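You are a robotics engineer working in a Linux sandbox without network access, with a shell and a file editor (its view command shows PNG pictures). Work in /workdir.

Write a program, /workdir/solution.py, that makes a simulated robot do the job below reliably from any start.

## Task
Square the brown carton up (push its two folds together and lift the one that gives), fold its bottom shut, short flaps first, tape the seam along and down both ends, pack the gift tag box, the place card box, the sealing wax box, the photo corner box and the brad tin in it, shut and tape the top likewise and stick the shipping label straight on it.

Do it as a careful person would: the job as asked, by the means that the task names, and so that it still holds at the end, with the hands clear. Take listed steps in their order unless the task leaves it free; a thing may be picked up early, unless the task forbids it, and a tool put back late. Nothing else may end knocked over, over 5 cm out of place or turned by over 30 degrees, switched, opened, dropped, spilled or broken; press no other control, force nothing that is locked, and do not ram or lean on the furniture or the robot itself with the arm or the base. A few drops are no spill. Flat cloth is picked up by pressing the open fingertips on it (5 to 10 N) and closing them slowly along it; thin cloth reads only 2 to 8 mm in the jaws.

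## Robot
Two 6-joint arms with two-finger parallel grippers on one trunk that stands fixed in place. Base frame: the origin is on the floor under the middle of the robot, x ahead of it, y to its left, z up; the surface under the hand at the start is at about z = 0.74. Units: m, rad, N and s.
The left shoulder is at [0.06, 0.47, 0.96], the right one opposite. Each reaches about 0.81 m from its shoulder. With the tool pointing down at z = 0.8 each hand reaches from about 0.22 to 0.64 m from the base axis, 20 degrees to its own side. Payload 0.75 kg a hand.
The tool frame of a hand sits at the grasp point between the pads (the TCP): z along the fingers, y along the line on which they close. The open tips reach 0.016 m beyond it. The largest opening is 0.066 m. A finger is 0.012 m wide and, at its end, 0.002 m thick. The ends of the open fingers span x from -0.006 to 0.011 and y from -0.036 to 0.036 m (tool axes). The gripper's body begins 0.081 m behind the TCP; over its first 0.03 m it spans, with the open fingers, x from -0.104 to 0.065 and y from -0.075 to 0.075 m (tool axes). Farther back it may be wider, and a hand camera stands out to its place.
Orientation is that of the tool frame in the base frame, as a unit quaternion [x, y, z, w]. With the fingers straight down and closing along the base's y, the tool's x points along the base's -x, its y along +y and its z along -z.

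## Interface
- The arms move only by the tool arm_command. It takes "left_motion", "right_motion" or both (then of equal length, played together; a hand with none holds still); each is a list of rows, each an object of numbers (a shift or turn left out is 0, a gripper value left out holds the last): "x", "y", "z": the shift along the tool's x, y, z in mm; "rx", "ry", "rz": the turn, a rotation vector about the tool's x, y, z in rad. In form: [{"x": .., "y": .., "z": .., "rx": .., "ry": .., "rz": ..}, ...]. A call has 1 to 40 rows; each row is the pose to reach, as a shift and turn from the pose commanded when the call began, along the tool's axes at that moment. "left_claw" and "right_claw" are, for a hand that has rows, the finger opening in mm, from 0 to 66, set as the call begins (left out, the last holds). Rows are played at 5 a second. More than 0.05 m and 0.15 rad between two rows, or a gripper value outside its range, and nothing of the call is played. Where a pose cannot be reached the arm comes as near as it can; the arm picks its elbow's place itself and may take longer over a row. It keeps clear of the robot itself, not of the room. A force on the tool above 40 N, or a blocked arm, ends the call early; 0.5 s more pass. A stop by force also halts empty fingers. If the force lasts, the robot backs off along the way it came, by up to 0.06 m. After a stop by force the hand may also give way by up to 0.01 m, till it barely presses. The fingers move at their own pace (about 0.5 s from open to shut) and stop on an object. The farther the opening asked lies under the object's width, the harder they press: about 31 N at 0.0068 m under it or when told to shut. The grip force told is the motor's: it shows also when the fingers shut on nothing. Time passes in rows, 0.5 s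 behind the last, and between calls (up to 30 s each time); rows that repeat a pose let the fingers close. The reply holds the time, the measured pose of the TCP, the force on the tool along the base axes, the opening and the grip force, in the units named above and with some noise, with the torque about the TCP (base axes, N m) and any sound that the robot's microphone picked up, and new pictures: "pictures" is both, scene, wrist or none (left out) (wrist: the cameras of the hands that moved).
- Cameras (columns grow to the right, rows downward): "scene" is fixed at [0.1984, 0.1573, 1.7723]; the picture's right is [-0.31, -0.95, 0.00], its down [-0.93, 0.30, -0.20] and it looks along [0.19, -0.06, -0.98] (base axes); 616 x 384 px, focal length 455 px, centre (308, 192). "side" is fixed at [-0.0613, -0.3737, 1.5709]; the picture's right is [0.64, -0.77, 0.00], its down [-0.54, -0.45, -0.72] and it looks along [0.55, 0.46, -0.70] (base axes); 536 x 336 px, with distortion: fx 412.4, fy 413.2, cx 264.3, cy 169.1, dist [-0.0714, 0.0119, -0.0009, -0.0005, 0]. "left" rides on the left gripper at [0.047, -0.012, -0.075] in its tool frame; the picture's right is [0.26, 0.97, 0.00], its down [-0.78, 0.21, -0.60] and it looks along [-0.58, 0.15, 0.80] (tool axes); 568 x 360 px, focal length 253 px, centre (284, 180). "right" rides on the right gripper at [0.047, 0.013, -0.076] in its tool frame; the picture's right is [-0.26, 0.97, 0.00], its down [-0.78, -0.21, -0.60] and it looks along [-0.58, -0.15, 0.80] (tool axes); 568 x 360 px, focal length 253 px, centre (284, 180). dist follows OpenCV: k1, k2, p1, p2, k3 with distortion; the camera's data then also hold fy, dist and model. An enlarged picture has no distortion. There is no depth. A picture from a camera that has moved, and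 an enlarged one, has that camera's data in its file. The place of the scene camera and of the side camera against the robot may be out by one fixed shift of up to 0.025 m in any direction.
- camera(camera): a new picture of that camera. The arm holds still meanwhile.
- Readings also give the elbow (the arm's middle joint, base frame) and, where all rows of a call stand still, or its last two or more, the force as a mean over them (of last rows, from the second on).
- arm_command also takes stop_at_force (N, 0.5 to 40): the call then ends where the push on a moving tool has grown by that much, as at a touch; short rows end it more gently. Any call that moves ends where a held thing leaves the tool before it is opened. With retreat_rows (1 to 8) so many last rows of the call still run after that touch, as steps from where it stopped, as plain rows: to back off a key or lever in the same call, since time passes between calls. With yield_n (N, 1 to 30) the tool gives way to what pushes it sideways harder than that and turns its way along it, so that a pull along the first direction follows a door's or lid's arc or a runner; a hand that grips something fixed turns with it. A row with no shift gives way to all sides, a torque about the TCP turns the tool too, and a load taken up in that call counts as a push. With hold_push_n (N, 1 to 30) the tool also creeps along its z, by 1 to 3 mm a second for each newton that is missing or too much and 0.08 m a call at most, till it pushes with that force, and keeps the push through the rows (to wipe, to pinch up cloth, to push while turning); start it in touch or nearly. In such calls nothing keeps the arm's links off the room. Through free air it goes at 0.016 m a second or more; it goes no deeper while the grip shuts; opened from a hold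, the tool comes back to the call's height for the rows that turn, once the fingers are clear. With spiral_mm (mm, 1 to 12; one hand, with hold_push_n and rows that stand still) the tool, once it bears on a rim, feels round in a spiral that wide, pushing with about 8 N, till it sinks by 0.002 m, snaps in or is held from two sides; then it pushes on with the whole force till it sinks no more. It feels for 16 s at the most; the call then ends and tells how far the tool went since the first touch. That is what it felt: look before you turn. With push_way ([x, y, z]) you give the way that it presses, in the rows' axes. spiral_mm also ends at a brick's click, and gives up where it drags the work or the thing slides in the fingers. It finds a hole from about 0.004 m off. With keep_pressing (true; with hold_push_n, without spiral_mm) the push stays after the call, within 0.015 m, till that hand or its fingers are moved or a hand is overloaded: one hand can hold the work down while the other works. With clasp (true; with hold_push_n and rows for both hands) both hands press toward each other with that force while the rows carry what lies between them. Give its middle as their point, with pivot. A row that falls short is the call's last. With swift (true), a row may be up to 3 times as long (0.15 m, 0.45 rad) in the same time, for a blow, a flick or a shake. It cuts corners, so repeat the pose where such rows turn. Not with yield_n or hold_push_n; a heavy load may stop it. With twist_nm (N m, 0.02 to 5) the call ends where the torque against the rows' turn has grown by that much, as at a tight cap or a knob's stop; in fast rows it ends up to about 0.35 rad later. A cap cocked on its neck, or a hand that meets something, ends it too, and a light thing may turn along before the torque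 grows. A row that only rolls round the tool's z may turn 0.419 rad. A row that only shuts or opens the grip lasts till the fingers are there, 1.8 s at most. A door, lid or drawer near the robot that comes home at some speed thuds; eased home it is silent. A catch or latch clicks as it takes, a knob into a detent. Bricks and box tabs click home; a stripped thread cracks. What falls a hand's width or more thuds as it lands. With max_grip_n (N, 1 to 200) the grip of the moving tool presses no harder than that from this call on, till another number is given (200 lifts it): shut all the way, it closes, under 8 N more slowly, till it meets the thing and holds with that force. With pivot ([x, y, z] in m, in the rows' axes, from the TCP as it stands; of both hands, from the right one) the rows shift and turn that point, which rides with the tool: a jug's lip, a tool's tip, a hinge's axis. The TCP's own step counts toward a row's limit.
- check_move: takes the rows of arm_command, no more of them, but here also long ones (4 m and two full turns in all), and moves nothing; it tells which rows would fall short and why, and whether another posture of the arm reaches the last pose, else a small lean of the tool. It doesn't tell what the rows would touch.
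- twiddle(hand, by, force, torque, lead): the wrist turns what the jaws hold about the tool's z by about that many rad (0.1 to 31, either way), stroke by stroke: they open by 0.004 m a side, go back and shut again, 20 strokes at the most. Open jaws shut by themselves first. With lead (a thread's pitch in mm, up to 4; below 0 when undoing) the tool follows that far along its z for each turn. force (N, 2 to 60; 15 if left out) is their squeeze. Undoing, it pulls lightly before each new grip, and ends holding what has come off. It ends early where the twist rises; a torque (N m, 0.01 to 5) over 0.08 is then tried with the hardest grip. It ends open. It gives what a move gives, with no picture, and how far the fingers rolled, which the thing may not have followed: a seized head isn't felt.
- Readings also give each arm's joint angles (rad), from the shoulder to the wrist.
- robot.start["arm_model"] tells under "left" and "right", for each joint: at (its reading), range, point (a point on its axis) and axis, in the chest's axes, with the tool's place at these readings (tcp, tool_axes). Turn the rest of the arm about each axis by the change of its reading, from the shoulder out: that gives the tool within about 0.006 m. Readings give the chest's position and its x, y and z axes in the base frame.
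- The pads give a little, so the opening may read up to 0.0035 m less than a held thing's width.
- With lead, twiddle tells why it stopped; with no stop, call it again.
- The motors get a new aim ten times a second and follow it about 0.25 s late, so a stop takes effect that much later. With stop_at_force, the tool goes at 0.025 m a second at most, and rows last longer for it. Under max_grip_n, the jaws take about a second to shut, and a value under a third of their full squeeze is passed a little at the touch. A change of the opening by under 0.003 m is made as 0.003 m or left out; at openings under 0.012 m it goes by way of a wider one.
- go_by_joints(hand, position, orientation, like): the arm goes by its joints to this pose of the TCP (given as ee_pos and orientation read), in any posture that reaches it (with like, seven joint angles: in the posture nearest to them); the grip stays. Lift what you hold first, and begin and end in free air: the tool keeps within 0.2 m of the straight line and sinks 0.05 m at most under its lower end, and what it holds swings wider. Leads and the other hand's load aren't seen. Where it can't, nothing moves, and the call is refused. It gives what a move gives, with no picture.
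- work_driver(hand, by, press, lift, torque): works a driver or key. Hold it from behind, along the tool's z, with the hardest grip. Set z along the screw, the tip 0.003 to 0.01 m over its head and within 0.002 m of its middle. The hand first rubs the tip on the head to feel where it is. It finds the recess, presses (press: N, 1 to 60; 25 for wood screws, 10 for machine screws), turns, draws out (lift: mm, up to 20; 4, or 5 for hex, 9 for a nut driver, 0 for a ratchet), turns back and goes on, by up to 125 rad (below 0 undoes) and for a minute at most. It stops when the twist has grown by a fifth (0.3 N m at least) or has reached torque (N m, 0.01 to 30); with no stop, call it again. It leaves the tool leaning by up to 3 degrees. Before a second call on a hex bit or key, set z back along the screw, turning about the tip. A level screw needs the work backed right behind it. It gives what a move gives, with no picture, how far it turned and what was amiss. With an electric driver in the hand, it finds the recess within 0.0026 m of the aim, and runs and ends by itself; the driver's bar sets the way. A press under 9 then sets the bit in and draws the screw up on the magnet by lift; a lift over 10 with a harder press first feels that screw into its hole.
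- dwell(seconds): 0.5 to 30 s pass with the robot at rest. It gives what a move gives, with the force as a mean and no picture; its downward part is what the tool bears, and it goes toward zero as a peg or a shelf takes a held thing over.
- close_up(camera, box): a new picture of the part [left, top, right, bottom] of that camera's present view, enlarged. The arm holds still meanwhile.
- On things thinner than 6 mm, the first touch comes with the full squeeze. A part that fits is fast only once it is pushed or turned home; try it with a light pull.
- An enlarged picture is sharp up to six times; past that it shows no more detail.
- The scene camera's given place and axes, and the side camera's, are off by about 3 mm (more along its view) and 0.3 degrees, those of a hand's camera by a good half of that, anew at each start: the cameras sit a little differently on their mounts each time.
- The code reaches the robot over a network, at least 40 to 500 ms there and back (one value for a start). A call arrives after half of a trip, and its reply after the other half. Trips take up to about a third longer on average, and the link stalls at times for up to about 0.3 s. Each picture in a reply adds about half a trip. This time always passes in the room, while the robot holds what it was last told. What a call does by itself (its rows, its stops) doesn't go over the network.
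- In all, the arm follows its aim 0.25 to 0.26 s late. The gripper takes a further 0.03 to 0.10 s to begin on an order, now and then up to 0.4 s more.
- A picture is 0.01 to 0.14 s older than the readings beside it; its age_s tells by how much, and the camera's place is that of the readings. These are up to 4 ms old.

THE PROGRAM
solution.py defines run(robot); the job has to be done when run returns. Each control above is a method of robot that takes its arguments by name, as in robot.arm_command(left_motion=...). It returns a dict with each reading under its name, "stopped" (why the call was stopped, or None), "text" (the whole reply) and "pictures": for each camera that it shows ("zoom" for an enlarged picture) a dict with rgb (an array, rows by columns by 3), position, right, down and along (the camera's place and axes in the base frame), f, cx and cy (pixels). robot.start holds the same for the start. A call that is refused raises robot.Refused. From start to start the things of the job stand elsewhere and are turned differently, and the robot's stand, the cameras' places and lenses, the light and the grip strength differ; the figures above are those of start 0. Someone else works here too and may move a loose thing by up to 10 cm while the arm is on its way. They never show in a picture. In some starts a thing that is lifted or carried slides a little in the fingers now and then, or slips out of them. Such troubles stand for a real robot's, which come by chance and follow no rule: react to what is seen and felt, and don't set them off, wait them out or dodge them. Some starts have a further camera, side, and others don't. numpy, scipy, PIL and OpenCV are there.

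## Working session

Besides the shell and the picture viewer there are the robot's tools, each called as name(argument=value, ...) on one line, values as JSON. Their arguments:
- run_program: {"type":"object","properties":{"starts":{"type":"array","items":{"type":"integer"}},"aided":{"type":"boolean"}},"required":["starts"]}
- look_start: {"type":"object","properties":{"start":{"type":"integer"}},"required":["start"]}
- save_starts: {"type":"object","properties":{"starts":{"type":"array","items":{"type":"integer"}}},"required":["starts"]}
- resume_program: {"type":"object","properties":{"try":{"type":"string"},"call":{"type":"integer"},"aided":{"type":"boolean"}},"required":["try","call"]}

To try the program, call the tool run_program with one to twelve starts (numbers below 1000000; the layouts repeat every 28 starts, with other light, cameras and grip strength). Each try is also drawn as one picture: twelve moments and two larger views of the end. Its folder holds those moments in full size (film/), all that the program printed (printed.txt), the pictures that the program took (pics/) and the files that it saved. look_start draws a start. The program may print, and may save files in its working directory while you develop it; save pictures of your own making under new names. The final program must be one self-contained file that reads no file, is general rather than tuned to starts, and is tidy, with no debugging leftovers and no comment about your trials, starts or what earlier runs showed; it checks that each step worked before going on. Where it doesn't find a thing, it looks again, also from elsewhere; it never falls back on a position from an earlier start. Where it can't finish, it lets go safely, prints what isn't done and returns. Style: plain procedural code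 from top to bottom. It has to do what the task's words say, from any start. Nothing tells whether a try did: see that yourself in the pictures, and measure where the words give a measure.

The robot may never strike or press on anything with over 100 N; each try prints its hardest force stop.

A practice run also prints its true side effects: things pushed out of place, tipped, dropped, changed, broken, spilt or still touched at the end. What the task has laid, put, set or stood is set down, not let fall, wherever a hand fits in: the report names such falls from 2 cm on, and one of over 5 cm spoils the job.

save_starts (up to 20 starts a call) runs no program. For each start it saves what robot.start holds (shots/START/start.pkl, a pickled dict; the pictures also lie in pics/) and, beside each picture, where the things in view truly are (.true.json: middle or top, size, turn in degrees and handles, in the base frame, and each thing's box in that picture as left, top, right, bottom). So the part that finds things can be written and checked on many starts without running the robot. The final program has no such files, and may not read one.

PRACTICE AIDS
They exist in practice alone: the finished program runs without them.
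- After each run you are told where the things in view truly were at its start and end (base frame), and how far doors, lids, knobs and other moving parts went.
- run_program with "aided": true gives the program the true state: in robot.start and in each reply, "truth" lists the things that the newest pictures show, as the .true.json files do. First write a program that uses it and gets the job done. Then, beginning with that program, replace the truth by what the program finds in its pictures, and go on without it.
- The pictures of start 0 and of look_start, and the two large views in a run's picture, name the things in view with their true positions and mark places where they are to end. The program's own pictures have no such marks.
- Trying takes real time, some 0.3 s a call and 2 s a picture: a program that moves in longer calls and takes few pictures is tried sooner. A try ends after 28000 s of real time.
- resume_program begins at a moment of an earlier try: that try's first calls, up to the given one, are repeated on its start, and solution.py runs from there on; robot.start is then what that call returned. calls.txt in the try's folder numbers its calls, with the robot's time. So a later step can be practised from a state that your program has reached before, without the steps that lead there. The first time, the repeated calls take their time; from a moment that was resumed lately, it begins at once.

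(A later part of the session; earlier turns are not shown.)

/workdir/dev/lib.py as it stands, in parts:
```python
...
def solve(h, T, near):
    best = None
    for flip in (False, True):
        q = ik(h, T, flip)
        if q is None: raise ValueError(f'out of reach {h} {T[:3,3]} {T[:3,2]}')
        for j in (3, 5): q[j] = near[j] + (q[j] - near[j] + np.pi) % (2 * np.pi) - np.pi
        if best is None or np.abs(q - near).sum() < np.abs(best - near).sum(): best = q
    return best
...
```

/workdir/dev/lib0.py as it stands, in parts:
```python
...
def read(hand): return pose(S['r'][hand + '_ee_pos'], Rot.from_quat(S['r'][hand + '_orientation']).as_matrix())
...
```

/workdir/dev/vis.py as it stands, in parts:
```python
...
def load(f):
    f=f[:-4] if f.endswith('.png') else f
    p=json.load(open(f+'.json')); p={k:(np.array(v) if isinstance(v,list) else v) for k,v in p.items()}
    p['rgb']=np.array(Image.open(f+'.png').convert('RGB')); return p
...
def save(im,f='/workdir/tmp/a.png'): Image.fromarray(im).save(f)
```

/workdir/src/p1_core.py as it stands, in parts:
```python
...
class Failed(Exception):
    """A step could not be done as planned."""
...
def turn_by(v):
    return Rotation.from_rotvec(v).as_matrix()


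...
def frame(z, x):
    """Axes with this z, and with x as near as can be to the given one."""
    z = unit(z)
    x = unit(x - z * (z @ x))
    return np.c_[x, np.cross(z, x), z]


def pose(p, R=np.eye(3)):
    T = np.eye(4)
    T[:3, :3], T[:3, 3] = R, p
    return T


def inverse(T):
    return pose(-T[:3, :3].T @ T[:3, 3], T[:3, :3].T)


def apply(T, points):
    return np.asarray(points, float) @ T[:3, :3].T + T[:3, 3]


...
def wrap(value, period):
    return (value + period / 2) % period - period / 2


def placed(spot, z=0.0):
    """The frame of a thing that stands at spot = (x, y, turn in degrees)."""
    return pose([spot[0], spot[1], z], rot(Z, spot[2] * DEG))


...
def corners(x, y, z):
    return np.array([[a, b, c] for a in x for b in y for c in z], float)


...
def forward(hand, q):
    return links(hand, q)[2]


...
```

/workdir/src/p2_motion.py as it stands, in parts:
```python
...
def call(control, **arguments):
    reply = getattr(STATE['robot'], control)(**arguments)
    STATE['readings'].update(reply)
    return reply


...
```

run_program(starts=[8,19], aided=true)

```text
start 8: the program ran to its end; ended at 66 s after 47 calls; force stops 0; side effects: none; picture: runs/089_start8/film.png
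truly, at the start (base frame, m): brown carton middle [0.48, 0.19, 0.742], turned -90.0 degrees; gift tag box middle [0.57, 0.49, 0.759], turned -93.0 degrees; brown carton inside top [0.438, 0.19, 0.818], turned -90.0 degrees; place card box middle [0.57, 0.4, 0.76], turned -87.0 degrees; sealing wax box middle [0.435, 0.49, 0.757], turned -87.0 degrees; photo corner box middle [0.46, 0.4, 0.758], turned -93.0 degrees; brad tin middle [0.38, 0.4, 0.756], turned -90.0 degrees; shipping label middle [0.464, -0.325, 0.815], turned -90.0 degrees; brown carton back bottom flap middle [0.394, 0.04, 0.751], turned to 0.0 degrees (shut 90.0, open 0.0); brown carton back wall middle [0.48, 0.04, 0.751], turned to 178.0 degrees (shut 90.0, open 0.0); brown carton front bottom flap middle [0.394, 0.19, 0.742], turned to 0.0 degrees (shut 90.0, open 0.0); order tray middle [0.485, 0.445, 0.745], turned -90.0 degrees; brown carton left bottom flap middle [0.398, 0.225, 0.748], turned to 0.0 degrees (shut 90.0, open 0.0); brown carton left wall middle [0.48, 0.225, 0.748], turned to 2.0 degrees (shut 90.0, open 0.0); brown carton back top flap middle [0.567, 0.04, 0.751], turned to 0.0 degrees (shut 90.0, open 0.0); blue tape gun middle [0.496, -0.164, 0.769], turned 0.0 degrees
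truly, at the end (base frame, m): brown carton middle [0.48, 0.19, 0.742], turned -90.0 degrees; gift tag box middle [0.57, 0.49, 0.759], turned -93.0 degrees; brown carton inside top [0.438, 0.19, 0.818], turned -90.0 degrees; place card box middle [0.57, 0.4, 0.76], turned -87.0 degrees; sealing wax box middle [0.435, 0.49, 0.757], turned -87.0 degrees; photo corner box middle [0.46, 0.4, 0.758], turned -93.0 degrees; brad tin middle [0.38, 0.4, 0.756], turned -90.0 degrees; shipping label middle [0.464, -0.325, 0.815], turned -90.0 degrees
truly, parts that move: brown carton back bottom flap turns from 90 (shut) to 0 (open) degrees: 0 at the start, 0 to 0 on the way, 0 at the end; brown carton back wall turns from 90 (shut) to 0 (open) degrees: 178 at the start, 178 to 178 on the way, 178 at the end; brown carton front bottom flap turns from 90 (shut) to 0 (open) degrees: 0 at the start, 0 to 0 on the way, 0 at the end; brown carton left bottom flap turns from 90 (shut) to 0 (open) degrees: 0 at the start, 0 to 0 on the way, 0 at the end; brown carton left wall turns from 90 (shut) to 0 (open) degrees: 2 at the start, 2 to 2 on the way, 2 at the end; brown carton back top flap turns from 90 (shut) to 0 (open) degrees: 0 at the start, 0 to 0 on the way, 0 at the end; brown carton front top flap turns from 90 (shut) to 0 (open) degrees: 0 at the start, 0 to 0 on the way, 0 at the end; brown carton left top flap turns from 90 (shut) to 0 (open) degrees: 0 at the start, 0 to 0 on the way, 0 at the end

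start 19: the program ran to its end; ended at 65 s after 46 calls; force stops 0; side effects: none; picture: runs/089_start19/film.png
truly, at the start (base frame, m): brown carton middle [0.495, -0.027, 0.742], turned -82.0 degrees; gift tag box middle [0.62, 0.29, 0.759], turned -93.0 degrees; brown carton inside top [0.453, -0.033, 0.818], turned -82.0 degrees; place card box middle [0.62, 0.2, 0.76], turned -87.0 degrees; sealing wax box middle [0.485, 0.29, 0.757], turned -87.0 degrees; photo corner box middle [0.51, 0.2, 0.758], turned -93.0 degrees; brad tin middle [0.43, 0.2, 0.756], turned -90.0 degrees; shipping label middle [0.486, -0.547, 0.815], turned -97.0 degrees; order tray middle [0.535, 0.245, 0.745], turned -90.0 degrees; brown carton back bottom flap middle [0.43, -0.187, 0.751], turned to 0.0 degrees (shut 90.0, open 0.0); brown carton left bottom flap middle [0.408, -0.004, 0.748], turned to 0.0 degrees (shut 90.0, open 0.0); brown carton front bottom flap middle [0.409, -0.039, 0.742], turned to 0.0 degrees (shut 90.0, open 0.0); brown carton left wall middle [0.49, 0.008, 0.748], turned to 2.0 degrees (shut 90.0, open 0.0); brown carton back wall middle [0.516, -0.175, 0.751], turned to 178.0 degrees (shut 90.0, open 0.0); brown carton left top flap middle [0.571, 0.02, 0.748], turned to 0.0 degrees (shut 90.0, open 0.0); brown carton front top flap middle [0.58, -0.015, 0.742], turned to 0.0 degrees (shut 90.0, open 0.0)
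truly, at the end (base frame, m): brown carton middle [0.495, -0.027, 0.742], turned -82.0 degrees; gift tag box middle [0.62, 0.29, 0.759], turned -93.0 degrees; brown carton inside top [0.453, -0.033, 0.818], turned -82.0 degrees; place card box middle [0.62, 0.2, 0.76], turned -87.0 degrees; sealing wax box middle [0.485, 0.29, 0.757], turned -87.0 degrees; photo corner box middle [0.51, 0.2, 0.758], turned -93.0 degrees; brad tin middle [0.43, 0.2, 0.756], turned -90.0 degrees; shipping label middle [0.486, -0.547, 0.815], turned -97.0 degrees; label feeder middle [0.512, -0.55, 0.777], turned -97.0 degrees
truly, parts that move: brown carton back bottom flap turns from 90 (shut) to 0 (open) degrees: 0 at the start, 0 to 0 on the way, 0 at the end; brown carton left bottom flap turns from 90 (shut) to 0 (open) degrees: 0 at the start, 0 to 0 on the way, 0 at the end; brown carton front bottom flap turns from 90 (shut) to 0 (open) degrees: 0 at the start, 0 to 0 on the way, 0 at the end; brown carton left wall turns from 90 (shut) to 0 (open) degrees: 2 at the start, 2 to 2 on the way, 2 at the end; brown carton back wall turns from 90 (shut) to 0 (open) degrees: 178 at the start, 178 to 178 on the way, 178 at the end; brown carton left top flap turns from 90 (shut) to 0 (open) degrees: 0 at the start, 0 to 0 on the way, 0 at the end; brown carton front top flap turns from 90 (shut) to 0 (open) degrees: 0 at the start, 0 to 0 on the way, 0 at the end; brown carton back top flap turns from 90 (shut) to 0 (open) degrees: 0 at the start, 0 to 0 on the way, 0 at the end
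```

```bash
cd /workdir && cat > tmp/c6.py <<'E'
import sys; sys.path.insert(0,'/workdir/dev')
from vis import *
d=pickle.load(open(sys.argv[1]+'/data.pkl','rb')); print(d['matc'],[(n,t.get('centre')) for n,t in d['truth'].items() if 'carton' not in n and 'box' not in n],[d[k]['rgb'].shape for k in ('mat','gun','tray')])
ims=[cv2.resize(p['rgb'],(380,240),interpolation=cv2.INTER_AREA) for p in [d[k] for k in ('scene','mat','gun','tray')]+[v[2] for v in d['views']]]
save(np.vstack([np.hstack(ims[k:k+4]) for k in range(0,16,4)]))
E
python3 tmp/c6.py $(ls -d runs/*start8 | tail -1)
```

```text
(np.float64(0.525), np.float64(0.09500000000000075)) [('brad tin', [0.38, 0.4, 0.756]), ('shipping label', [0.464, -0.325, 0.815])] [(384, 616, 3), (384, 616, 3), (384, 616, 3)]
```

View /workdir/tmp/a.png

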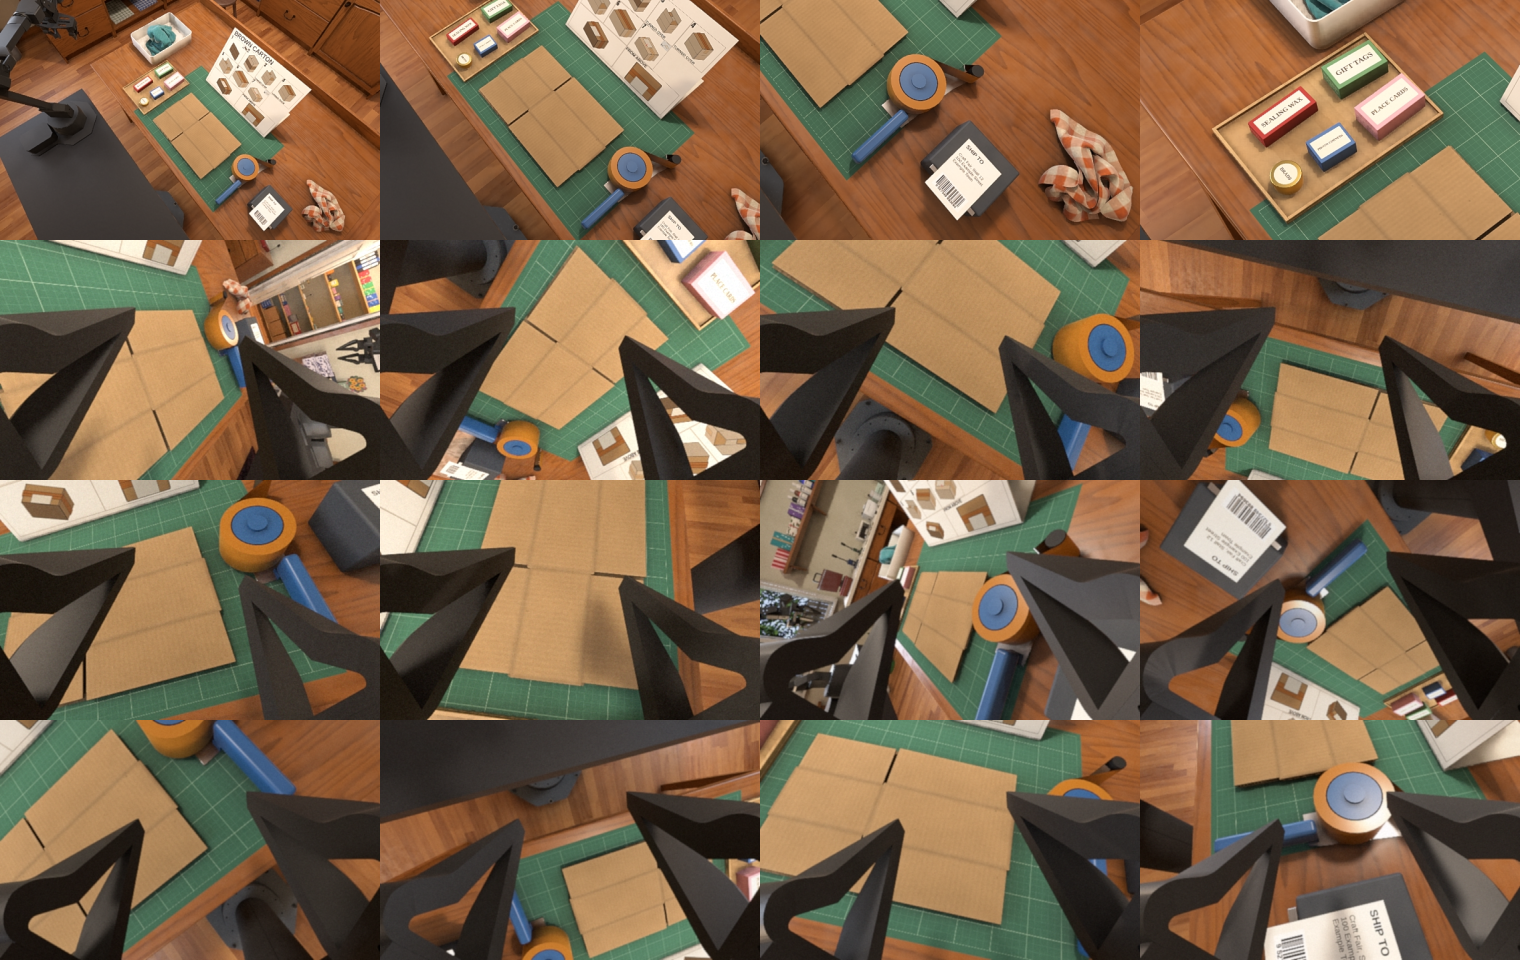

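```bash
cd /workdir && cat > src/p3_camera.py <<'E'


# ------------------------------------------------------------------ cameras

CAMERA = {}     # for each camera: the correction of its pose, and its colour balance
MAT_SIZE, MAT_GRID, MAT_TOP = (0.45, 0.6), 0.05, TABLE + 0.0005
MAT_COLOUR = np.array([-0.35, -0.27, np.log(135)])
SURVEY = [[0.6, 0.2, 1.6, 0.0, 1.45, -0.5], [1.2, 0.6, 1.4, -0.8, 1.3, -1.2], [1.0, 0.3, 1.45, 0.4, 1.4, 0.9],
          [0.2, 0.3, 2.1, 2.0, 0.8, 1.4], [1.2, 0.7, 1.3, 2.0, -0.9, 1.3], [0.2, 0.4, 1.9, -1.9, -0.9, -2.3]]


def camera_pose(picture):
    """Where a picture was truly taken from."""
    name, told = picture['camera'], picture['told']
    if name in SIDE:
        q = picture['joints']
        return forward(name, q + ARM[name]['offset']) @ inverse(forward(name, q)) @ told @ CAMERA[name]['error']
    return told @ CAMERA[name]['error']


def take(name, box=None):
    """A picture from a camera, or an enlarged part of one."""
    if box is None:
        shot = call('camera', camera=name)['pictures'][name]
    else:
        shot = call('close_up', camera=name, box=[int(round(v)) for v in box])['pictures']['zoom']
    picture = dict(camera=name, rgb=np.asarray(shot['rgb']), f=shot['f'], centre=np.array([shot['cx'], shot['cy']]) - 0.5,
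                   told=pose(shot['position'], frame(shot['along'], np.asarray(shot['right']))),
                   joints=joints(name) if name in SIDE else None)
    CAMERA.setdefault(name, dict(error=np.eye(4), balance=None))
    picture['pose'] = camera_pose(picture)
    if box is None:
        CAMERA[name]['whole'] = picture
    return picture


def project(picture, points):
    p = (np.asarray(points, float) - picture['pose'][:3, 3]) @ picture['pose'][:3, :3]
    return picture['centre'] + picture['f'] * p[..., :2] / np.maximum(p[..., 2:], 0.01)


def look_at(points, margin=0.03):
    """An enlarged picture of these points from the scene camera."""
    whole = CAMERA['scene']['whole']
    size = np.array(whole['rgb'].shape[1::-1])
    u = project(whole, points)
    pad = margin * whole['f'] / np.linalg.norm(np.mean(points, 0) - whole['pose'][:3, 3])
    half = size / 2 * np.clip(((np.ptp(u, axis=0) + 2 * pad) / size).max(), 1 / 6, 1)
    middle = np.clip((u.min(0) + u.max(0)) / 2, half, size - half)
    return take('scene', np.r_[middle - half, middle + half])


def sample(picture, image, points, outside=0):
    """The values of an image at the places where these points show."""
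    u = project(picture, points)
    return ndimage.map_coordinates(image, [u[..., 1], u[..., 0]], order=1, cval=outside)


def colours(picture, blur=0.8):
    """Redness and blueness against green, and brightness, as logarithms, with the camera's cast taken out."""
    rgb = np.log(cv2.GaussianBlur(picture['rgb'].astype(np.float32), (0, 0), blur) + 3)
    raw = np.dstack([rgb[..., 0] - rgb[..., 1], rgb[..., 2] - rgb[..., 1], rgb[..., 1]])
    balance = CAMERA[picture['camera']]['balance']
    return np.moveaxis(raw - (0 if balance is None else balance.astype(np.float32)), 2, 0)


def is_mat(picture):
    red, blue, light = colours(picture, 1.5)
    return (red < -0.13) & (red > -0.62) & (blue < -0.11) & (light > 3.3)


def balance_on_mat(pictures):
    CAMERA[pictures[0]['camera']]['balance'] = None
    seen = np.hstack([colours(p, 1.5)[:, ndimage.binary_erosion(is_mat(p), iterations=2)] for p in pictures])
    if seen.shape[1] < 500:
        raise Failed('the cutting mat is not to be seen')
    CAMERA[pictures[0]['camera']]['balance'] = np.median(seen, axis=1) - MAT_COLOUR


def grid_marks(picture, most=700):
    """Points on the mat's bold lines, as rays in the camera's axes, and the lines' directions there."""
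    grey = np.log(picture['rgb'].astype(np.float32).sum(2) + 10)

    def slope(order, sigma=1.0):
        return ndimage.gaussian_filter(grey, sigma, order=order)

    xx, yy, xy = slope((0, 2)), slope((2, 0)), slope((1, 1))
    bend = (xx + yy) / 2 - np.hypot((xx - yy) / 2, xy)
    double = np.where(bend < 0, bend ** 2, 0) * np.exp(1j * np.arctan2(2 * xy, xx - yy))
    along = np.angle(ndimage.gaussian_filter(double.real, 2) + 1j * ndimage.gaussian_filter(double.imag, 2)) / 2
    nx, ny = -np.sin(along), np.cos(along)
    off = -(slope((0, 1)) * nx + slope((1, 0)) * ny) / np.minimum(bend, -1e-6)
    inside = ndimage.binary_erosion(ndimage.binary_closing(is_mat(picture), iterations=2), iterations=3)
    v, u = np.nonzero(inside & (np.abs(off) < 0.6) & (bend < -0.004))
    bold = np.argsort(bend[v, u])[:int(0.35 * len(u))]
    pick = bold[::len(bold) // most + 1]
    v, u = v[pick], u[pick]
    spots = np.c_[u + (off * nx)[v, u], v + (off * ny)[v, u]]
    return (np.c_[(spots - picture['centre']) / picture['f'], np.ones(len(u))],
            np.c_[np.cos(along[v, u]), np.sin(along[v, u]), np.zeros(len(u))])


def on_mat(picture, rays, mat):
    """Where rays meet the mat, in the axes of its grid, and how far away that is."""
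    C = inverse(placed(mat, MAT_TOP)) @ camera_pose(picture)
    d = rays @ C[:3, :3].T
    reach = C[2, 3] / np.maximum(-d[:, 2], 0.05)
    return C[:2, 3] + d[:, :2] * reach[:, None], reach


def line_slant(picture, mat):
    """For each mark, its line's angle to the nearer axis of the grid, and which coordinate the line fixes."""
    rays, along = picture['marks']
    d = on_mat(picture, rays + 0.002 * along, mat)[0] - on_mat(picture, rays, mat)[0]
    return wrap(np.arctan2(d[:, 1], d[:, 0]), np.pi / 2), (np.abs(d[:, 0]) > np.abs(d[:, 1])).astype(int)


def sort_marks(picture, mat):
    """Keep the marks that run along the grid, and give their mean phase across it in both directions."""
    slant, axis = line_slant(picture, mat)
    rays = picture['marks'][0]
    spots, reach = on_mat(picture, rays, mat)
    keep = (np.abs(slant) < 0.15) & (np.linalg.norm(spots, axis=1) < 0.5)
    picture['lines'] = rays[keep], axis[keep]
    wave = np.exp(2j * np.pi * spots / MAT_GRID)
    return np.array([wave[keep & (axis == k), k].sum() for k in (0, 1)])


def line_misses(picture, mat):
    """How far each mark is from a line of the grid, in pixels."""
    rays, axis = picture['lines']
    spots, reach = on_mat(picture, rays, mat)
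    return wrap(spots[np.arange(len(axis)), axis], MAT_GRID) / reach * picture['f']


def adjust(misses, start, spread, softness):
    """Fit values that are known to within spread, heeding no miss that is far over softness."""
    def costs(x):
        r = misses(x * spread) / softness
        return np.r_[np.sign(r) * np.sqrt(np.log1p(r * r)) * 0.25, x]

    return least_squares(costs, start / spread, ftol=1e-4, max_nfev=25).x * spread


def find_mat(picture):
    xs, ys = np.arange(0, 1.2, 0.005), np.arange(-0.8, 0.8, 0.005)
    green = sample(picture, is_mat(picture).astype(float), corners(xs, ys, (TABLE,))).reshape(len(xs), len(ys))
    share = ndimage.uniform_filter(green, [round(side / 0.005) for side in MAT_SIZE])
    i, j = np.nonzero(share > share.max() - 0.002)
    return np.array([xs[i].mean(), ys[j].mean(), 0])


def calibrate_arms(views, mat):
    """Find each arm's joint offsets and the grid's place from the hand cameras' views of the mat."""
    spread = np.r_[([0.02, 0.008, 0.008, 0.04, 0.04, 0.05] + [0.0012] * 3 + [0.003] * 3) * 2, 1, 1, 0.5]

    def use(x):
        for hand, values in zip(SIDE, x[:24].reshape(2, 12)):
            ARM[hand]['offset'] = values[:6]
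            CAMERA[hand]['error'] = pose(values[6:9], turn_by(values[9:]))
        return mat + x[24:]

    def over_views(measure):
        def misses(x):
            grid = use(x)
            return np.concatenate([measure(view, grid) for view in views])
        return misses

    x = np.zeros(27)
    for softness in (0.15, 0.05):
        x = adjust(over_views(lambda view, grid: line_slant(view, grid)[0]), x, spread, softness)
    x[24:26] = np.angle(sum(sort_marks(view, use(x)) for view in views)) / (2 * np.pi) * MAT_GRID
    for softness in (5, 1.5, 0.6):
        x = adjust(over_views(line_misses), x, spread, softness)
    return use(x), [np.mean(np.abs(np.r_[line_misses(view, use(x)), 9]) < 1) for view in views]


def calibrate_scene(picture, views, grid):
    """Find where the scene camera truly is, from the same grid; the mat's outline tells which square is which."""
    spread = np.array([0.02] * 3 + [0.005] * 3)
    told = picture['told'][:3, :3]

    def use(x):
        CAMERA['scene']['error'] = pose(x[:3] @ told, turn_by(x[3:]))
        for seen in [picture, CAMERA['scene']['whole']] + views:
            seen['pose'] = camera_pose(seen)

    def misses(x):
        use(x)
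        return line_misses(picture, grid)

    def phase(height):
        use(np.r_[0, 0, height, 0, 0, 0])
        return sort_marks(picture, grid)

    height = max(np.arange(-0.04, 0.041, 0.005), key=lambda h: np.abs(phase(h)).sum())
    shift = -np.angle(phase(height)) / (2 * np.pi) * MAT_GRID
    spots = apply(placed(grid), corners(np.arange(-0.3, 0.3, 0.007), np.arange(-0.38, 0.38, 0.007), (TABLE,)))
    near = sum(sample(view, is_mat(view) - 1.0 * (colours(view)[0] > 0.15), spots) for view in views)
    green = is_mat(picture) - 1.0 * (colours(picture)[0] > 0.15)

    def likeness(x):
        use(x)
        return near @ sample(picture, green, spots)

    x = max((np.r_[shift + step[:2], height, 0, 0, 0] for step in corners((-MAT_GRID, 0, MAT_GRID), (-MAT_GRID, 0, MAT_GRID), (0,))), key=likeness)
    for softness in (3, 1, 0.5):
        x = adjust(misses, x, spread, softness)
    return np.mean(np.abs(misses(x)) < 1)
E
cat > dev/off.py <<'E'
import sys, pickle, glob, time
from PIL import Image
for _f in sorted(glob.glob('/workdir/src/p*.py')): exec(compile(open(_f).read(), _f, 'exec'))
np.set_printoptions(precision=4, suppress=True, linewidth=200)
for h in SIDE: ARM[h] = dict(offset=np.zeros(6), q=HOME.copy(), way=np.zeros(6), bias=np.zeros(6), lag=LAG.copy(), seen=[], load=NO_FORCE, push=NO_FORCE, held=np.zeros((0, 3)), opening=0.066)
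def conv(name, shot, q=None):
    p = dict(camera=name, rgb=shot['rgb'], f=shot['f'], centre=np.array([shot['cx'], shot['cy']]) - 0.5, told=pose(shot['position'], frame(shot['along'], np.asarray(shot['right']))), joints=q)
    CAMERA.setdefault(name, dict(error=np.eye(4), balance=None)); p['pose'] = camera_pose(p); return p
def save(im, f='/workdir/tmp/a.png'): Image.fromarray(np.ascontiguousarray(im)).save(f)
def tile(ims, cols, w=380):
    ims = [cv2.resize(i, (w, int(w * 0.625)), interpolation=cv2.INTER_AREA) for i in ims]; ims += [ims[0] * 0] * (-len(ims) % cols)
    return np.vstack([np.hstack(ims[k:k + cols]) for k in range(0, len(ims), cols)])
def calib(run, views=None, verbose=True):
    CAMERA.clear()
    for h in SIDE: ARM[h]['offset'] = np.zeros(6)
    d = pickle.load(open(run + '/data.pkl', 'rb')); t = time.time()
    P = {k: conv('scene', d[k]) for k in ('scene', 'mat', 'gun', 'tray')}; CAMERA['scene']['whole'] = P['scene']
    V = [conv(h, s, q) for i, (h, q, s) in enumerate(d['views']) if views is None or i % 6 in views]
    balance_on_mat([P['mat']])
    for h in SIDE: balance_on_mat([v for v in V if v['camera'] == h])
    mat = find_mat(P['scene'])
    for v in V + [P['mat']]: v['marks'] = grid_marks(v)
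    grid, sh = calibrate_arms(V, mat); s = calibrate_scene(P['mat'], V, grid)
    for p in P.values(): p['pose'] = camera_pose(p)
    if verbose:
        print(run, 'L', np.round(ARM['left']['offset'] / DEG, 2), 'R', np.round(ARM['right']['offset'] / DEG, 2), 'grid', np.round(grid[:2] % 0.05 * 1000, 1), round(grid[2], 2), 'scene', np.round((P['mat']['pose'] - P['mat']['told'])[:3, 3] * 1000), round(s, 2), 'min', np.round(np.sort(sh)[:3], 2), 't%.0f' % (time.time() - t))
    return d, P, V, grid
E
cat > tmp/c7.py <<'E'
exec(open('/workdir/dev/off.py').read())
for r in sorted(glob.glob('runs/089*')):
    d,P,V,grid=calib(r); print([ (len(v['lines'][1]), round(np.mean(np.abs(line_misses(v,grid))<1),2), round(np.median(np.abs(line_misses(v,grid))),2)) for v in V]); print([np.round(CAMERA[h]['error'][:3,3]*1000,1) for h in SIDE])
    calib(r,(0,2,4)); calib(r,(1,3,5))
E
python3 tmp/c7.py 2>&1 | sed 's/np.float64//g'
```

```text
runs/089_start19 L [ 1.97  0.02  0.36 -2.8   1.39  1.06] R [ 1.84 -0.49  0.7  -7.91 -1.47  0.91] grid [32.9 30.3] -0.79 scene [-16. -18.  -3.] 0.67 min [0.11 0.14 0.2 ] t6
[(343, (0.88), (0.17)), (385, (0.78), (0.4)), (479, (0.68), (0.71)), (334, (0.76), (0.39)), (503, (0.69), (0.67)), (471, (0.56), (0.33)), (467, (0.11), (5.3)), (442, (0.2), (4.83)), (395, (0.21), (4.52)), (383, (0.31), (2.16)), (471, (0.2), (2.65)), (460, (0.14), (10.87))]
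[array([ 2. ,  0.6, -1.4]), array([ 0.9, -0.2,  2.3])]
runs/089_start19 L [ 0.47  0.36 -0.11 -3.01  1.46  0.77] R [ 2.51  0.32 -0.03 -6.36 -1.04  0.03] grid [49.1 40.6] 0.28 scene [ -2. -10.  -4.] 0.67 min [0.7  0.71 0.75] t2
runs/089_start19 L [ 0.68 -0.01  0.13 -3.12  1.57  1.64] R [ 3.08  0.26 -0.08 -6.56 -0.94  0.53] grid [48.3 44. ] 0.59 scene [-3. -7. -4.] 0.67 min [0.51 0.64 0.66] t2
runs/089_start8 L [ 1.06  0.51 -0.63 -1.87 -1.75 -1.08] R [-1.41  0.02 -0.3   3.05 -0.13 -1.12] grid [ 6.5 37.9] -0.36 scene [16.  8. -6.] 0.74 min [0.57 0.58 0.6 ] t4
[(412, (0.64), (0.3)), (538, (0.81), (0.28)), (395, (0.61), (0.56)), (459, (0.78), (0.46)), (415, (0.65), (0.56)), (430, (0.57), (0.73)), (471, (0.79), (0.21)), (346, (0.86), (0.32)), (487, (0.63), (0.58)), (458, (0.73), (0.4)), (521, (0.58), (0.71)), (381, (0.69), (0.21))]
[array([ 0.1,  0.1, -0.9]), array([-1.2, -1.6, -3. ])]
runs/089_start8 L [ 1.24  0.47 -0.64 -1.87 -1.74 -0.81] R [-0.22 -0.37  1.07  0.84 -0.21  1.83] grid [ 4.  36.9] -0.23 scene [14.  7. -6.] 0.74 min [0.26 0.34 0.46] t3
runs/089_start8 L [ 0.85  0.37 -0.35 -1.69 -1.95 -1.39] R [-1.54 -0.41  0.12  3.11 -0.24 -1.2 ] grid [ 6.1 37.8] -0.36 scene [15.  8. -6.] 0.74 min [0.56 0.69 0.78] t2
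```

```bash
cd /workdir && python3 - <<'E'
s=open('src/p3_camera.py').read()
a=s.index("def sort_marks"); b=s.index("def adjust")
s=s[:a]+'''def sort_marks(picture, mat):
    """Keep the marks that run along the grid."""
    slant, axis = line_slant(picture, mat)
    rays = picture['marks'][0]
    keep = (np.abs(slant) < 0.15) & (np.linalg.norm(on_mat(picture, rays, mat)[0], axis=1) < 0.5)
    picture['lines'] = rays[keep], axis[keep]


def line_phase(picture, mat):
    """Where the lines lie within a square of the grid, in both directions, as sums of complex turns."""
    rays, axis = picture['lines']
    wave = np.exp(2j * np.pi * on_mat(picture, rays, mat)[0] / MAT_GRID)
    return np.array([wave[axis == k, k].sum() for k in (0, 1)])


def phase_shift(phase):
    return np.angle(phase) / (2 * np.pi) * MAT_GRID


def line_misses(picture, mat, anywhere=False):
    """How far each mark is from a line of the grid, in pixels; with anywhere, only the lines' spacing counts."""
    rays, axis = picture['lines']
    spots, reach = on_mat(picture, rays, mat)
    if anywhere:
        spots = spots - phase_shift(line_phase(picture, mat))
    return wrap(spots[np.arange(len(axis)), axis], MAT_GRID) / reach * picture['f']


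'''+s[b:]
a=s.index("    x = np.zeros(27)"); b=s.index("def calibrate_scene")
s=s[:a]+'''    x = np.zeros(27)
    turning = spread * np.r_[np.ones(26), 0.01]
    for softness in (0.15, 0.05):
        x = adjust(over_views(lambda view, grid: line_slant(view, grid)[0]), x, turning, softness)
    for view in views:
        sort_marks(view, use(x))
    for softness in (3, 1):
        x = adjust(over_views(lambda view, grid: line_misses(view, grid, True)), x, turning, softness)
    if DBG: print(np.round(x[:6]/DEG,2),np.round(x[12:18]/DEG,2),mat,[np.round(phase_shift(line_phase(view, use(x)))*1000).tolist() for view in views])
    x[24:26] = (rot(Z, mat[2] * DEG)[:2, :2] @ phase_shift(sum(line_phase(view, use(x)) for view in views)))
    for softness in (6, 2, 0.6):
        x = adjust(over_views(line_misses), x, spread, softness)
    return use(x), [np.mean(np.abs(np.r_[line_misses(view, use(x)), 9]) < 1) for view in views]


'''+s[b:]
s=s.replace("        return sort_marks(picture, grid)\n","        return line_phase(picture, grid)\n").replace("    height = max(np.arange","    sort_marks(picture, grid)\n    height = max(np.arange").replace("shift = -np.angle(phase(height)) / (2 * np.pi) * MAT_GRID","shift = -phase_shift(phase(height))")
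s=s.replace('''def calibrate_arms''','''def mat_turn(picture, mat):
    """The mat's place with the turn of its lines in this picture."""
    return mat + adjust(lambda x: line_slant(picture, mat + x)[0], np.zeros(3), np.array([1e-6, 1e-6, 5]), 0.05)


def calibrate_arms''')
open('src/p3_camera.py','w').write(s)
s=open('dev/off.py').read()
s=s.replace("    grid, sh = calibrate_arms(V, mat)","    mat = mat_turn(P['mat'], mat); grid, sh = calibrate_arms(V, mat)").replace("def conv","DBG = False\ndef conv")
open('dev/off.py','w').write(s)
E
cat > tmp/c7.py <<'E'
exec(open('/workdir/dev/off.py').read())
for r in sorted(glob.glob('runs/089*')):
    DBG=True; d,P,V,grid=calib(r); DBG=False; print([ (len(v['lines'][1]), round(np.mean(np.abs(line_misses(v,grid))<1),2), round(np.median(np.abs(line_misses(v,grid))),2)) for v in V]); print([np.round(CAMERA[h]['error'][:3,3]*1000,1) for h in SIDE])
    for v in V:
        told=v['told'].copy()
        def m(x): v['told']=told@pose(x[:3],turn_by(x[3:])); return line_misses(v,grid)
        x=adjust(m,np.zeros(6),np.array([.01]*3+[.03]*3),0.5); print('   ',v['camera'][0],np.round(x[:3]*1000,1),np.round(x[3:]/DEG,2),round(np.median(np.abs(m(x))),2))
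    calib(r,(0,2,4)); calib(r,(1,3,5))
E
python3 tmp/c7.py 2>&1 | sed 's/np.float64//g'
```

```text
[ 1.5   0.21  0.15 -2.96  1.5   0.76] [ 1.07  0.3   0.16 -6.28 -1.06 -0.31] [ 0.5875 -0.0875 -0.9063] [[-0.0, 21.0], [-3.0, 22.0], [-1.0, 21.0], [0.0, 18.0], [1.0, 22.0], [-1.0, 23.0], [21.0, 13.0], [19.0, 19.0], [18.0, 13.0], [23.0, 19.0], [21.0, 14.0], [24.0, 14.0]]
runs/089_start19 L [ 0.46  0.05  0.34 -2.81  1.4   1.04] R [ 2.83  0.28  0.13 -6.33 -1.13 -0.07] grid [46.9 44.1] 0.65 scene [-4. -8. -4.] 0.67 min [0.51 0.55 0.56] t10
[(343, (0.87), (0.16)), (385, (0.78), (0.42)), (478, (0.7), (0.69)), (333, (0.76), (0.36)), (503, (0.68), (0.72)), (471, (0.56), (0.37)), (465, (0.72), (0.3)), (443, (0.56), (0.86)), (395, (0.66), (0.49)), (383, (0.8), (0.44)), (472, (0.75), (0.29)), (461, (0.51), (0.92))]
[array([ 1.9,  0.5, -1.5]), array([-1.7, -1.2,  0.3])]
    l [1.5 0.8 0.8] [ 0.1  -0.27  0.06] 0.12
    l [-4.2  0.6  0.4] [ 0.05  0.6  -0.07] 0.11
    l [ 0.4  2.1 -0.5] [ 0.23 -0.13 -0.27] 0.1
    l [-3.2 -2.4  0. ] [-0.33  0.46  0.02] 0.1
    l [2.6 0.8 0.8] [ 0.16 -0.34  0.05] 0.09
    l [ 0.7 -1.5 -0.1] [-0.14 -0.05 -0.17] 0.15
    r [-1.7  0.1 -0.1] [-0.03  0.29 -0.05] 0.19
    r [ 4.5  1.9 -0.3] [ 0.14 -0.71 -0.  ] 0.15
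    r [-0.2  2.3  0.2] [0.22 0.04 0.21] 0.13
    r [ 4.1 -2.5  0.3] [-0.31 -0.49  0.  ] 0.18
    r [-1.9  0.7  0.4] [0.12 0.26 0.02] 0.11
    r [-0.6 -2.3 -0.9] [-0.41  0.01  0.07] 0.25
runs/089_start19 L [ 0.83  0.29  0.11 -2.96  1.49  0.62] R [-2.54  0.48  0.08 -6.69 -0.89 -1.2 ] grid [43.8 38.8] -0.37 scene [ -6. -11.  -4.] 0.67 min [0.27 0.28 0.34] t5
runs/089_start19 L [ 0.7  -0.    0.1  -3.13  1.59  1.63] R [ 3.08  0.25 -0.06 -6.56 -0.95  0.56] grid [48.3 43.8] 0.54 scene [-3. -8. -4.] 0.67 min [0.5  0.64 0.65] t3
[ 0.42  0.02 -0.1  -1.72 -1.73 -0.89] [-0.17 -0.45  0.01  3.05  0.05 -0.86] [0.525  0.095  0.5963] [[-16.0, -2.0], [-17.0, -3.0], [-16.0, 1.0], [-16.0, 1.0], [-16.0, 2.0], [-15.0, -3.0], [18.0, 6.0], [19.0, 5.0], [19.0, 0.0], [22.0, 2.0], [20.0, 0.0], [24.0, -0.0]]
runs/089_start8 L [ 1.06  0.51 -0.63 -1.87 -1.75 -1.07] R [-1.4   0.02 -0.3   3.05 -0.13 -1.12] grid [ 6.5 37.9] -0.35 scene [16.  8. -6.] 0.74 min [0.57 0.58 0.6 ] t5
[(414, (0.64), (0.3)), (538, (0.81), (0.28)), (395, (0.61), (0.56)), (458, (0.78), (0.46)), (416, (0.65), (0.56)), (429, (0.57), (0.74)), (471, (0.79), (0.21)), (346, (0.86), (0.32)), (487, (0.63), (0.58)), (458, (0.72), (0.41)), (521, (0.58), (0.72)), (381, (0.69), (0.21))]
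[array([ 0.1,  0.1, -0.9]), array([-1.2, -1.6, -3. ])]
    l [ 0.1  0.3 -0.4] [-0.05 -0.01  0.1 ] 0.24
    l [ 1.3 -0.8 -0.3] [-0.08 -0.15 -0.01] 0.14
    l [-0.2 -1.8 -0.9] [-0.42  0.08 -0.03] 0.25
    l [ 0.6  3.6 -1. ] [ 0.46 -0.13 -0.04] 0.27
    l [-1.9 -1.5 -0.7] [-0.19  0.38 -0.02] 0.2
    l [-0.1  0.5 -0.8] [0.01 0.09 0.11] 0.21
    r [ 0.8 -0.8 -0.1] [-0.07 -0.09  0.07] 0.18
    r [-1.8 -1.   0.6] [-0.09  0.29  0.12] 0.2
    r [-0.5 -2.9 -1.5] [-0.63  0.04  0.06] 0.23
    r [-3.9  5.4 -1.5] [0.72 0.58 0.09] 0.28
    r [ 2.  -1.6 -1.7] [-0.27 -0.5   0.02] 0.2
    r [0.8 1.1 0.3] [ 0.21 -0.13 -0.01] 0.15
runs/089_start8 L [ 1.09  0.43 -0.53 -1.84 -1.71 -0.95] R [-1.26 -0.02 -0.32  3.07 -0.11 -1.  ] grid [ 4.5 38.7] -0.29 scene [14.  9. -6.] 0.74 min [0.56 0.63 0.63] t3
runs/089_start8 L [ 0.85  0.37 -0.35 -1.69 -1.96 -1.37] R [-1.53 -0.41  0.11  3.1  -0.22 -1.2 ] grid [ 6.2 37.7] -0.33 scene [15.  8. -6.] 0.74 min [0.57 0.69 0.78] t3
```

```bash
cd /workdir && python3 tmp/t2.py 2>&1 | grep -v "^     " | cut -c1-220; cat tmp/t1.py | head -20
```

```text
005_start5 0 28 dq R [ 0.9 -0.2  0.4 -2.1  1.  -2.6] L [-0.4  0.3 -0.3  0.8  2.7  1.1] org [-2.3  2.2 -0.5] k deg/Nm [0. 0. 0.]
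  med abs [0.55 0.6  0.44 0.08 0.12 0.05] p90 [1.25 1.35 0.83 0.25 0.26 0.16]
005_start5 1 28 dq R [ 0.9 -0.4  0.8 -2.2  1.  -2.5] L [-0.4  0.1  0.   0.8  2.7  1.1] org [-2.   2.4 -0.9] k deg/Nm [ 0.02 -0.07  0.08]
  med abs [0.51 0.57 0.52 0.07 0.12 0.04] p90 [1.16 1.38 0.84 0.27 0.28 0.14]
005_start5 2 28 dq R [ 0.9 -0.3  0.3 -2.2  1.1 -2.5] L [-0.4  0.3 -0.4  0.8  2.9  1. ] org [-2.8  2.  -1.4] k deg/Nm [0.01 0.   0.07]
  mount [-1.3  0.4 -0.   1.3 -2.6 -0.  -0.6  0.6 -0.7 -2.5 -1.1 -0. ]
  med abs [0.25 0.23 0.32 0.07 0.05 0.04] p90 [0.84 0.81 0.82 0.18 0.17 0.16]
005_start13 0 30 dq R [ 0.6  0.2 -0.4 -2.  -0.3 -2.1] L [-0.1  0.2 -0.7  0.9  0.2  3.4] org [-11.8   1.3  -3.4] k deg/Nm [0. 0. 0.]
  med abs [0.71 0.56 0.51 0.06 0.07 0.05] p90 [2.4  1.13 1.29 0.14 0.18 0.21]
005_start13 1 30 dq R [ 0.6  0.3 -1.1 -2.  -0.3 -2.1] L [-0.1  0.2 -1.4  0.9  0.2  3.4] org [-11.7   1.3  -3.1] k deg/Nm [-0.01  0.17 -0.03]
  med abs [0.69 0.59 0.44 0.06 0.07 0.05] p90 [2.36 1.19 1.15 0.15 0.17 0.17]
005_start13 2 30 dq R [ 0.6  0.1 -0.4 -2.  -0.3 -2.1] L [-0.1  0.2 -0.8  0.8  0.   3.4] org [-11.4   1.8  -2. ] k deg/Nm [0.   0.06 0.06]
  mount [ 0.3 -0.7  1.1 -0.4 -0.8 -0.   0.7 -1.9  1.   1.6 -0.7 -0. ]
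  med abs [0.14 0.27 0.21 0.07 0.06 0.04] p90 [0.68 0.69 0.67 0.14 0.14 0.13]
import sys; sys.path.insert(0,'/workdir/dev')
from grid import *
for run,st in (('005_start5',5),('005_start13',13)):
    log=pickle.load(open(f'runs/{run}/log.pkl','rb')); s=pickle.load(open(f'shots/{st}/start.pkl','rb'))
    M={h:inv(pose(s[h+'_ee_pos'],Rot.from_quat(s[h+'_orientation']).as_matrix()))@campose(s['pictures'][h]) for h in SIDE}
    out=[]
    print(log[1][1].keys(), M['right'][:3].ravel())
    print(fit_grid(log[0][2],0,span=1)[1])
    for h,r,p in log[1:]:
        f=fit_grid(p,0,org=np.array([0.04,0.04]))
        if f is None: print('none'); continue
        C,x,inl,n,sd=f
        T=campose(p)@inv(M[h]); Tt=C@inv(M[h]); q=ik(h,T)
        D=inv(T)@Tt
        out.append((h,q,T,Tt,p,inl,sd,r['cmd']))
        print(h[0],np.round(q,1),'base',np.round(np.degrees(x[:3]),1),'tool',np.round(np.degrees(rotvec(D[:3,:3])),1),'dTCP',np.round((Tt-T)[:3,3]*1000).astype(int),f'{inl:.2f} {np.degrees(sd[:3]).max():.2f}')
    pickle.dump(out,open(f'tmp/{run}.fit','wb'))
```

```bash
cd /workdir && python3 - <<'E'
s=open('src/p3_camera.py').read()
a=s.index("def adjust"); b=s.index("def find_mat")
s=s[:a]+'''def adjust(misses, start, spread, softness):
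    """Fit values that are known to within spread, heeding no miss that is far over softness."""
    x = start / spread
    for _ in range(4):
        r = misses(x * spread) / softness
        J = np.array([(misses((x + 1e-4 * e) * spread) / softness - r) / 1e-4 for e in np.eye(len(x))]).T
        J[np.abs(J).max(1) > 2e3] = 0
        for _ in range(8):
            weight = 0.2 / (1 + r * r) ** 2
            step = -np.linalg.solve(J.T @ (J * weight[:, None]) + np.eye(len(x)), J.T @ (weight * r) + x)
            x, r = x + step, r + J @ step
    return x * spread


'''+s[b:]
open('src/p3_camera.py','w').write(s)
E
cat > tmp/c7.py <<'E'
exec(open('/workdir/dev/off.py').read())
_conv=conv
for off in (0,0.5):
  def conv(*a):
      p=_conv(*a); p['centre']=p['centre']+off; return p
  for r in sorted(glob.glob('runs/089*')):
    DBG=True; d,P,V,grid=calib(r); DBG=False; print([round(np.median(np.abs(line_misses(v,grid))),2) for v in V], [np.round(CAMERA[h]['error'][:3,3]*1000,1) for h in SIDE])
    E=[]
    for v in V:
        told=v['told'].copy()
        def m(x): v['told']=told@pose(x[:3],turn_by(x[3:])); return line_misses(v,grid)
        x=adjust(m,np.zeros(6),np.array([.01]*3+[.03]*3),0.5); E.append(np.r_[x[:3]*1000,x[3:]/DEG])
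    print('  rms',np.round(np.sqrt(np.mean(np.square(E),0)),2))
E
python3 tmp/c7.py 2>&1 | sed 's/np.float64//g'
```

```text
[ 1.53  0.34 -0.   -2.98  1.52  0.78] [ 1.26  0.31  0.12 -6.25 -1.05 -0.22] [ 0.5875 -0.0875 -0.9069] [[-0.0, 21.0], [-2.0, 21.0], [-1.0, 20.0], [1.0, 18.0], [0.0, 20.0], [-1.0, 23.0], [20.0, 14.0], [18.0, 21.0], [16.0, 14.0], [22.0, 21.0], [19.0, 15.0], [24.0, 15.0]]
runs/089_start19 L [ 0.36  0.03  0.39 -2.8   1.41  1.04] R [ 2.93  0.35 -0.02 -6.35 -1.14  0.02] grid [47.1 45.5] 0.67 scene [-5. -7. -4.] 0.67 min [0.49 0.53 0.58] t5
[(0.2), (0.29), (0.37), (0.4), (0.79), (0.2), (0.24), (0.93), (0.3), (0.4), (0.26), (1.08)] [array([ 2.5, -0.3, -1.9]), array([-1.8, -1.8,  1. ])]
  rms [2.69 1.86 0.61 0.24 0.39 0.12]
[ 0.48  0.09 -0.16 -1.73 -1.77 -0.89] [-0.31 -0.46 -0.    3.04  0.06 -0.91] [0.525  0.095  0.5018] [[-17.0, -1.0], [-17.0, -4.0], [-16.0, 1.0], [-16.0, -1.0], [-17.0, 2.0], [-15.0, -4.0], [20.0, 5.0], [20.0, 4.0], [20.0, -1.0], [23.0, 1.0], [22.0, -1.0], [-24.0, -2.0]]
runs/089_start8 L [ 1.1   0.53 -0.65 -1.89 -1.76 -1.04] R [-1.42  0.03 -0.28  3.06 -0.12 -1.15] grid [ 6.4 37.6] -0.36 scene [15.  8. -7.] 0.74 min [0.49 0.56 0.6 ] t5
[(0.34), (0.23), (0.55), (0.42), (0.56), (1.01), (0.21), (0.27), (0.59), (0.36), (0.66), (0.22)] [array([ 0.1, -0.1, -0.8]), array([-1.2, -1.5, -3.3])]
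  rms [1.51 1.85 1.07 0.32 0.26 0.07]
[ 1.5   0.34  0.01 -2.94  1.48  0.78] [ 1.23  0.33  0.13 -6.26 -1.07 -0.23] [ 0.59   -0.0862 -0.9031] [[-2.0, 20.0], [-5.0, 20.0], [-3.0, 19.0], [-2.0, 16.0], [-1.0, 20.0], [-3.0, 21.0], [17.0, 13.0], [16.0, 19.0], [14.0, 13.0], [19.0, 19.0], [17.0, 14.0], [21.0, 14.0]]
runs/089_start19 L [ 0.38  0.02  0.4  -2.79  1.4   1.06] R [ 2.93  0.35  0.01 -6.35 -1.15  0.  ] grid [47.  45.3] 0.69 scene [-6. -7. -4.] 0.67 min [0.5  0.54 0.55] t5
[(0.23), (0.34), (0.33), (0.36), (0.84), (0.21), (0.28), (0.86), (0.34), (0.41), (0.28), (0.96)] [array([ 3.1, -0. , -1.9]), array([-1.4, -1.6,  0.9])]
  rms [2.75 1.86 0.65 0.24 0.4  0.11]
[ 0.48  0.15 -0.24 -1.71 -1.79 -0.85] [-0.25 -0.4  -0.08  3.01 -0.   -0.9 ] [0.5256 0.0956 0.5114] [[-17.0, -1.0], [-18.0, -5.0], [-17.0, -0.0], [-16.0, -3.0], [-17.0, 1.0], [-15.0, -5.0], [19.0, 5.0], [20.0, 4.0], [19.0, -0.0], [22.0, 1.0], [21.0, -1.0], [24.0, -1.0]]
runs/089_start8 L [ 1.09  0.5  -0.62 -1.86 -1.76 -1.02] R [-1.41  0.04 -0.28  3.05 -0.12 -1.17] grid [ 6.3 37.6] -0.35 scene [15.  8. -7.] 0.74 min [0.56 0.56 0.6 ] t5
[(0.42), (0.22), (0.66), (0.43), (0.58), (0.83), (0.24), (0.25), (0.56), (0.37), (0.6), (0.25)] [array([ 0.4,  0.2, -0.7]), array([-0.8, -1.3, -3.4])]
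  rms [1.48 1.92 1.01 0.31 0.27 0.07]
```

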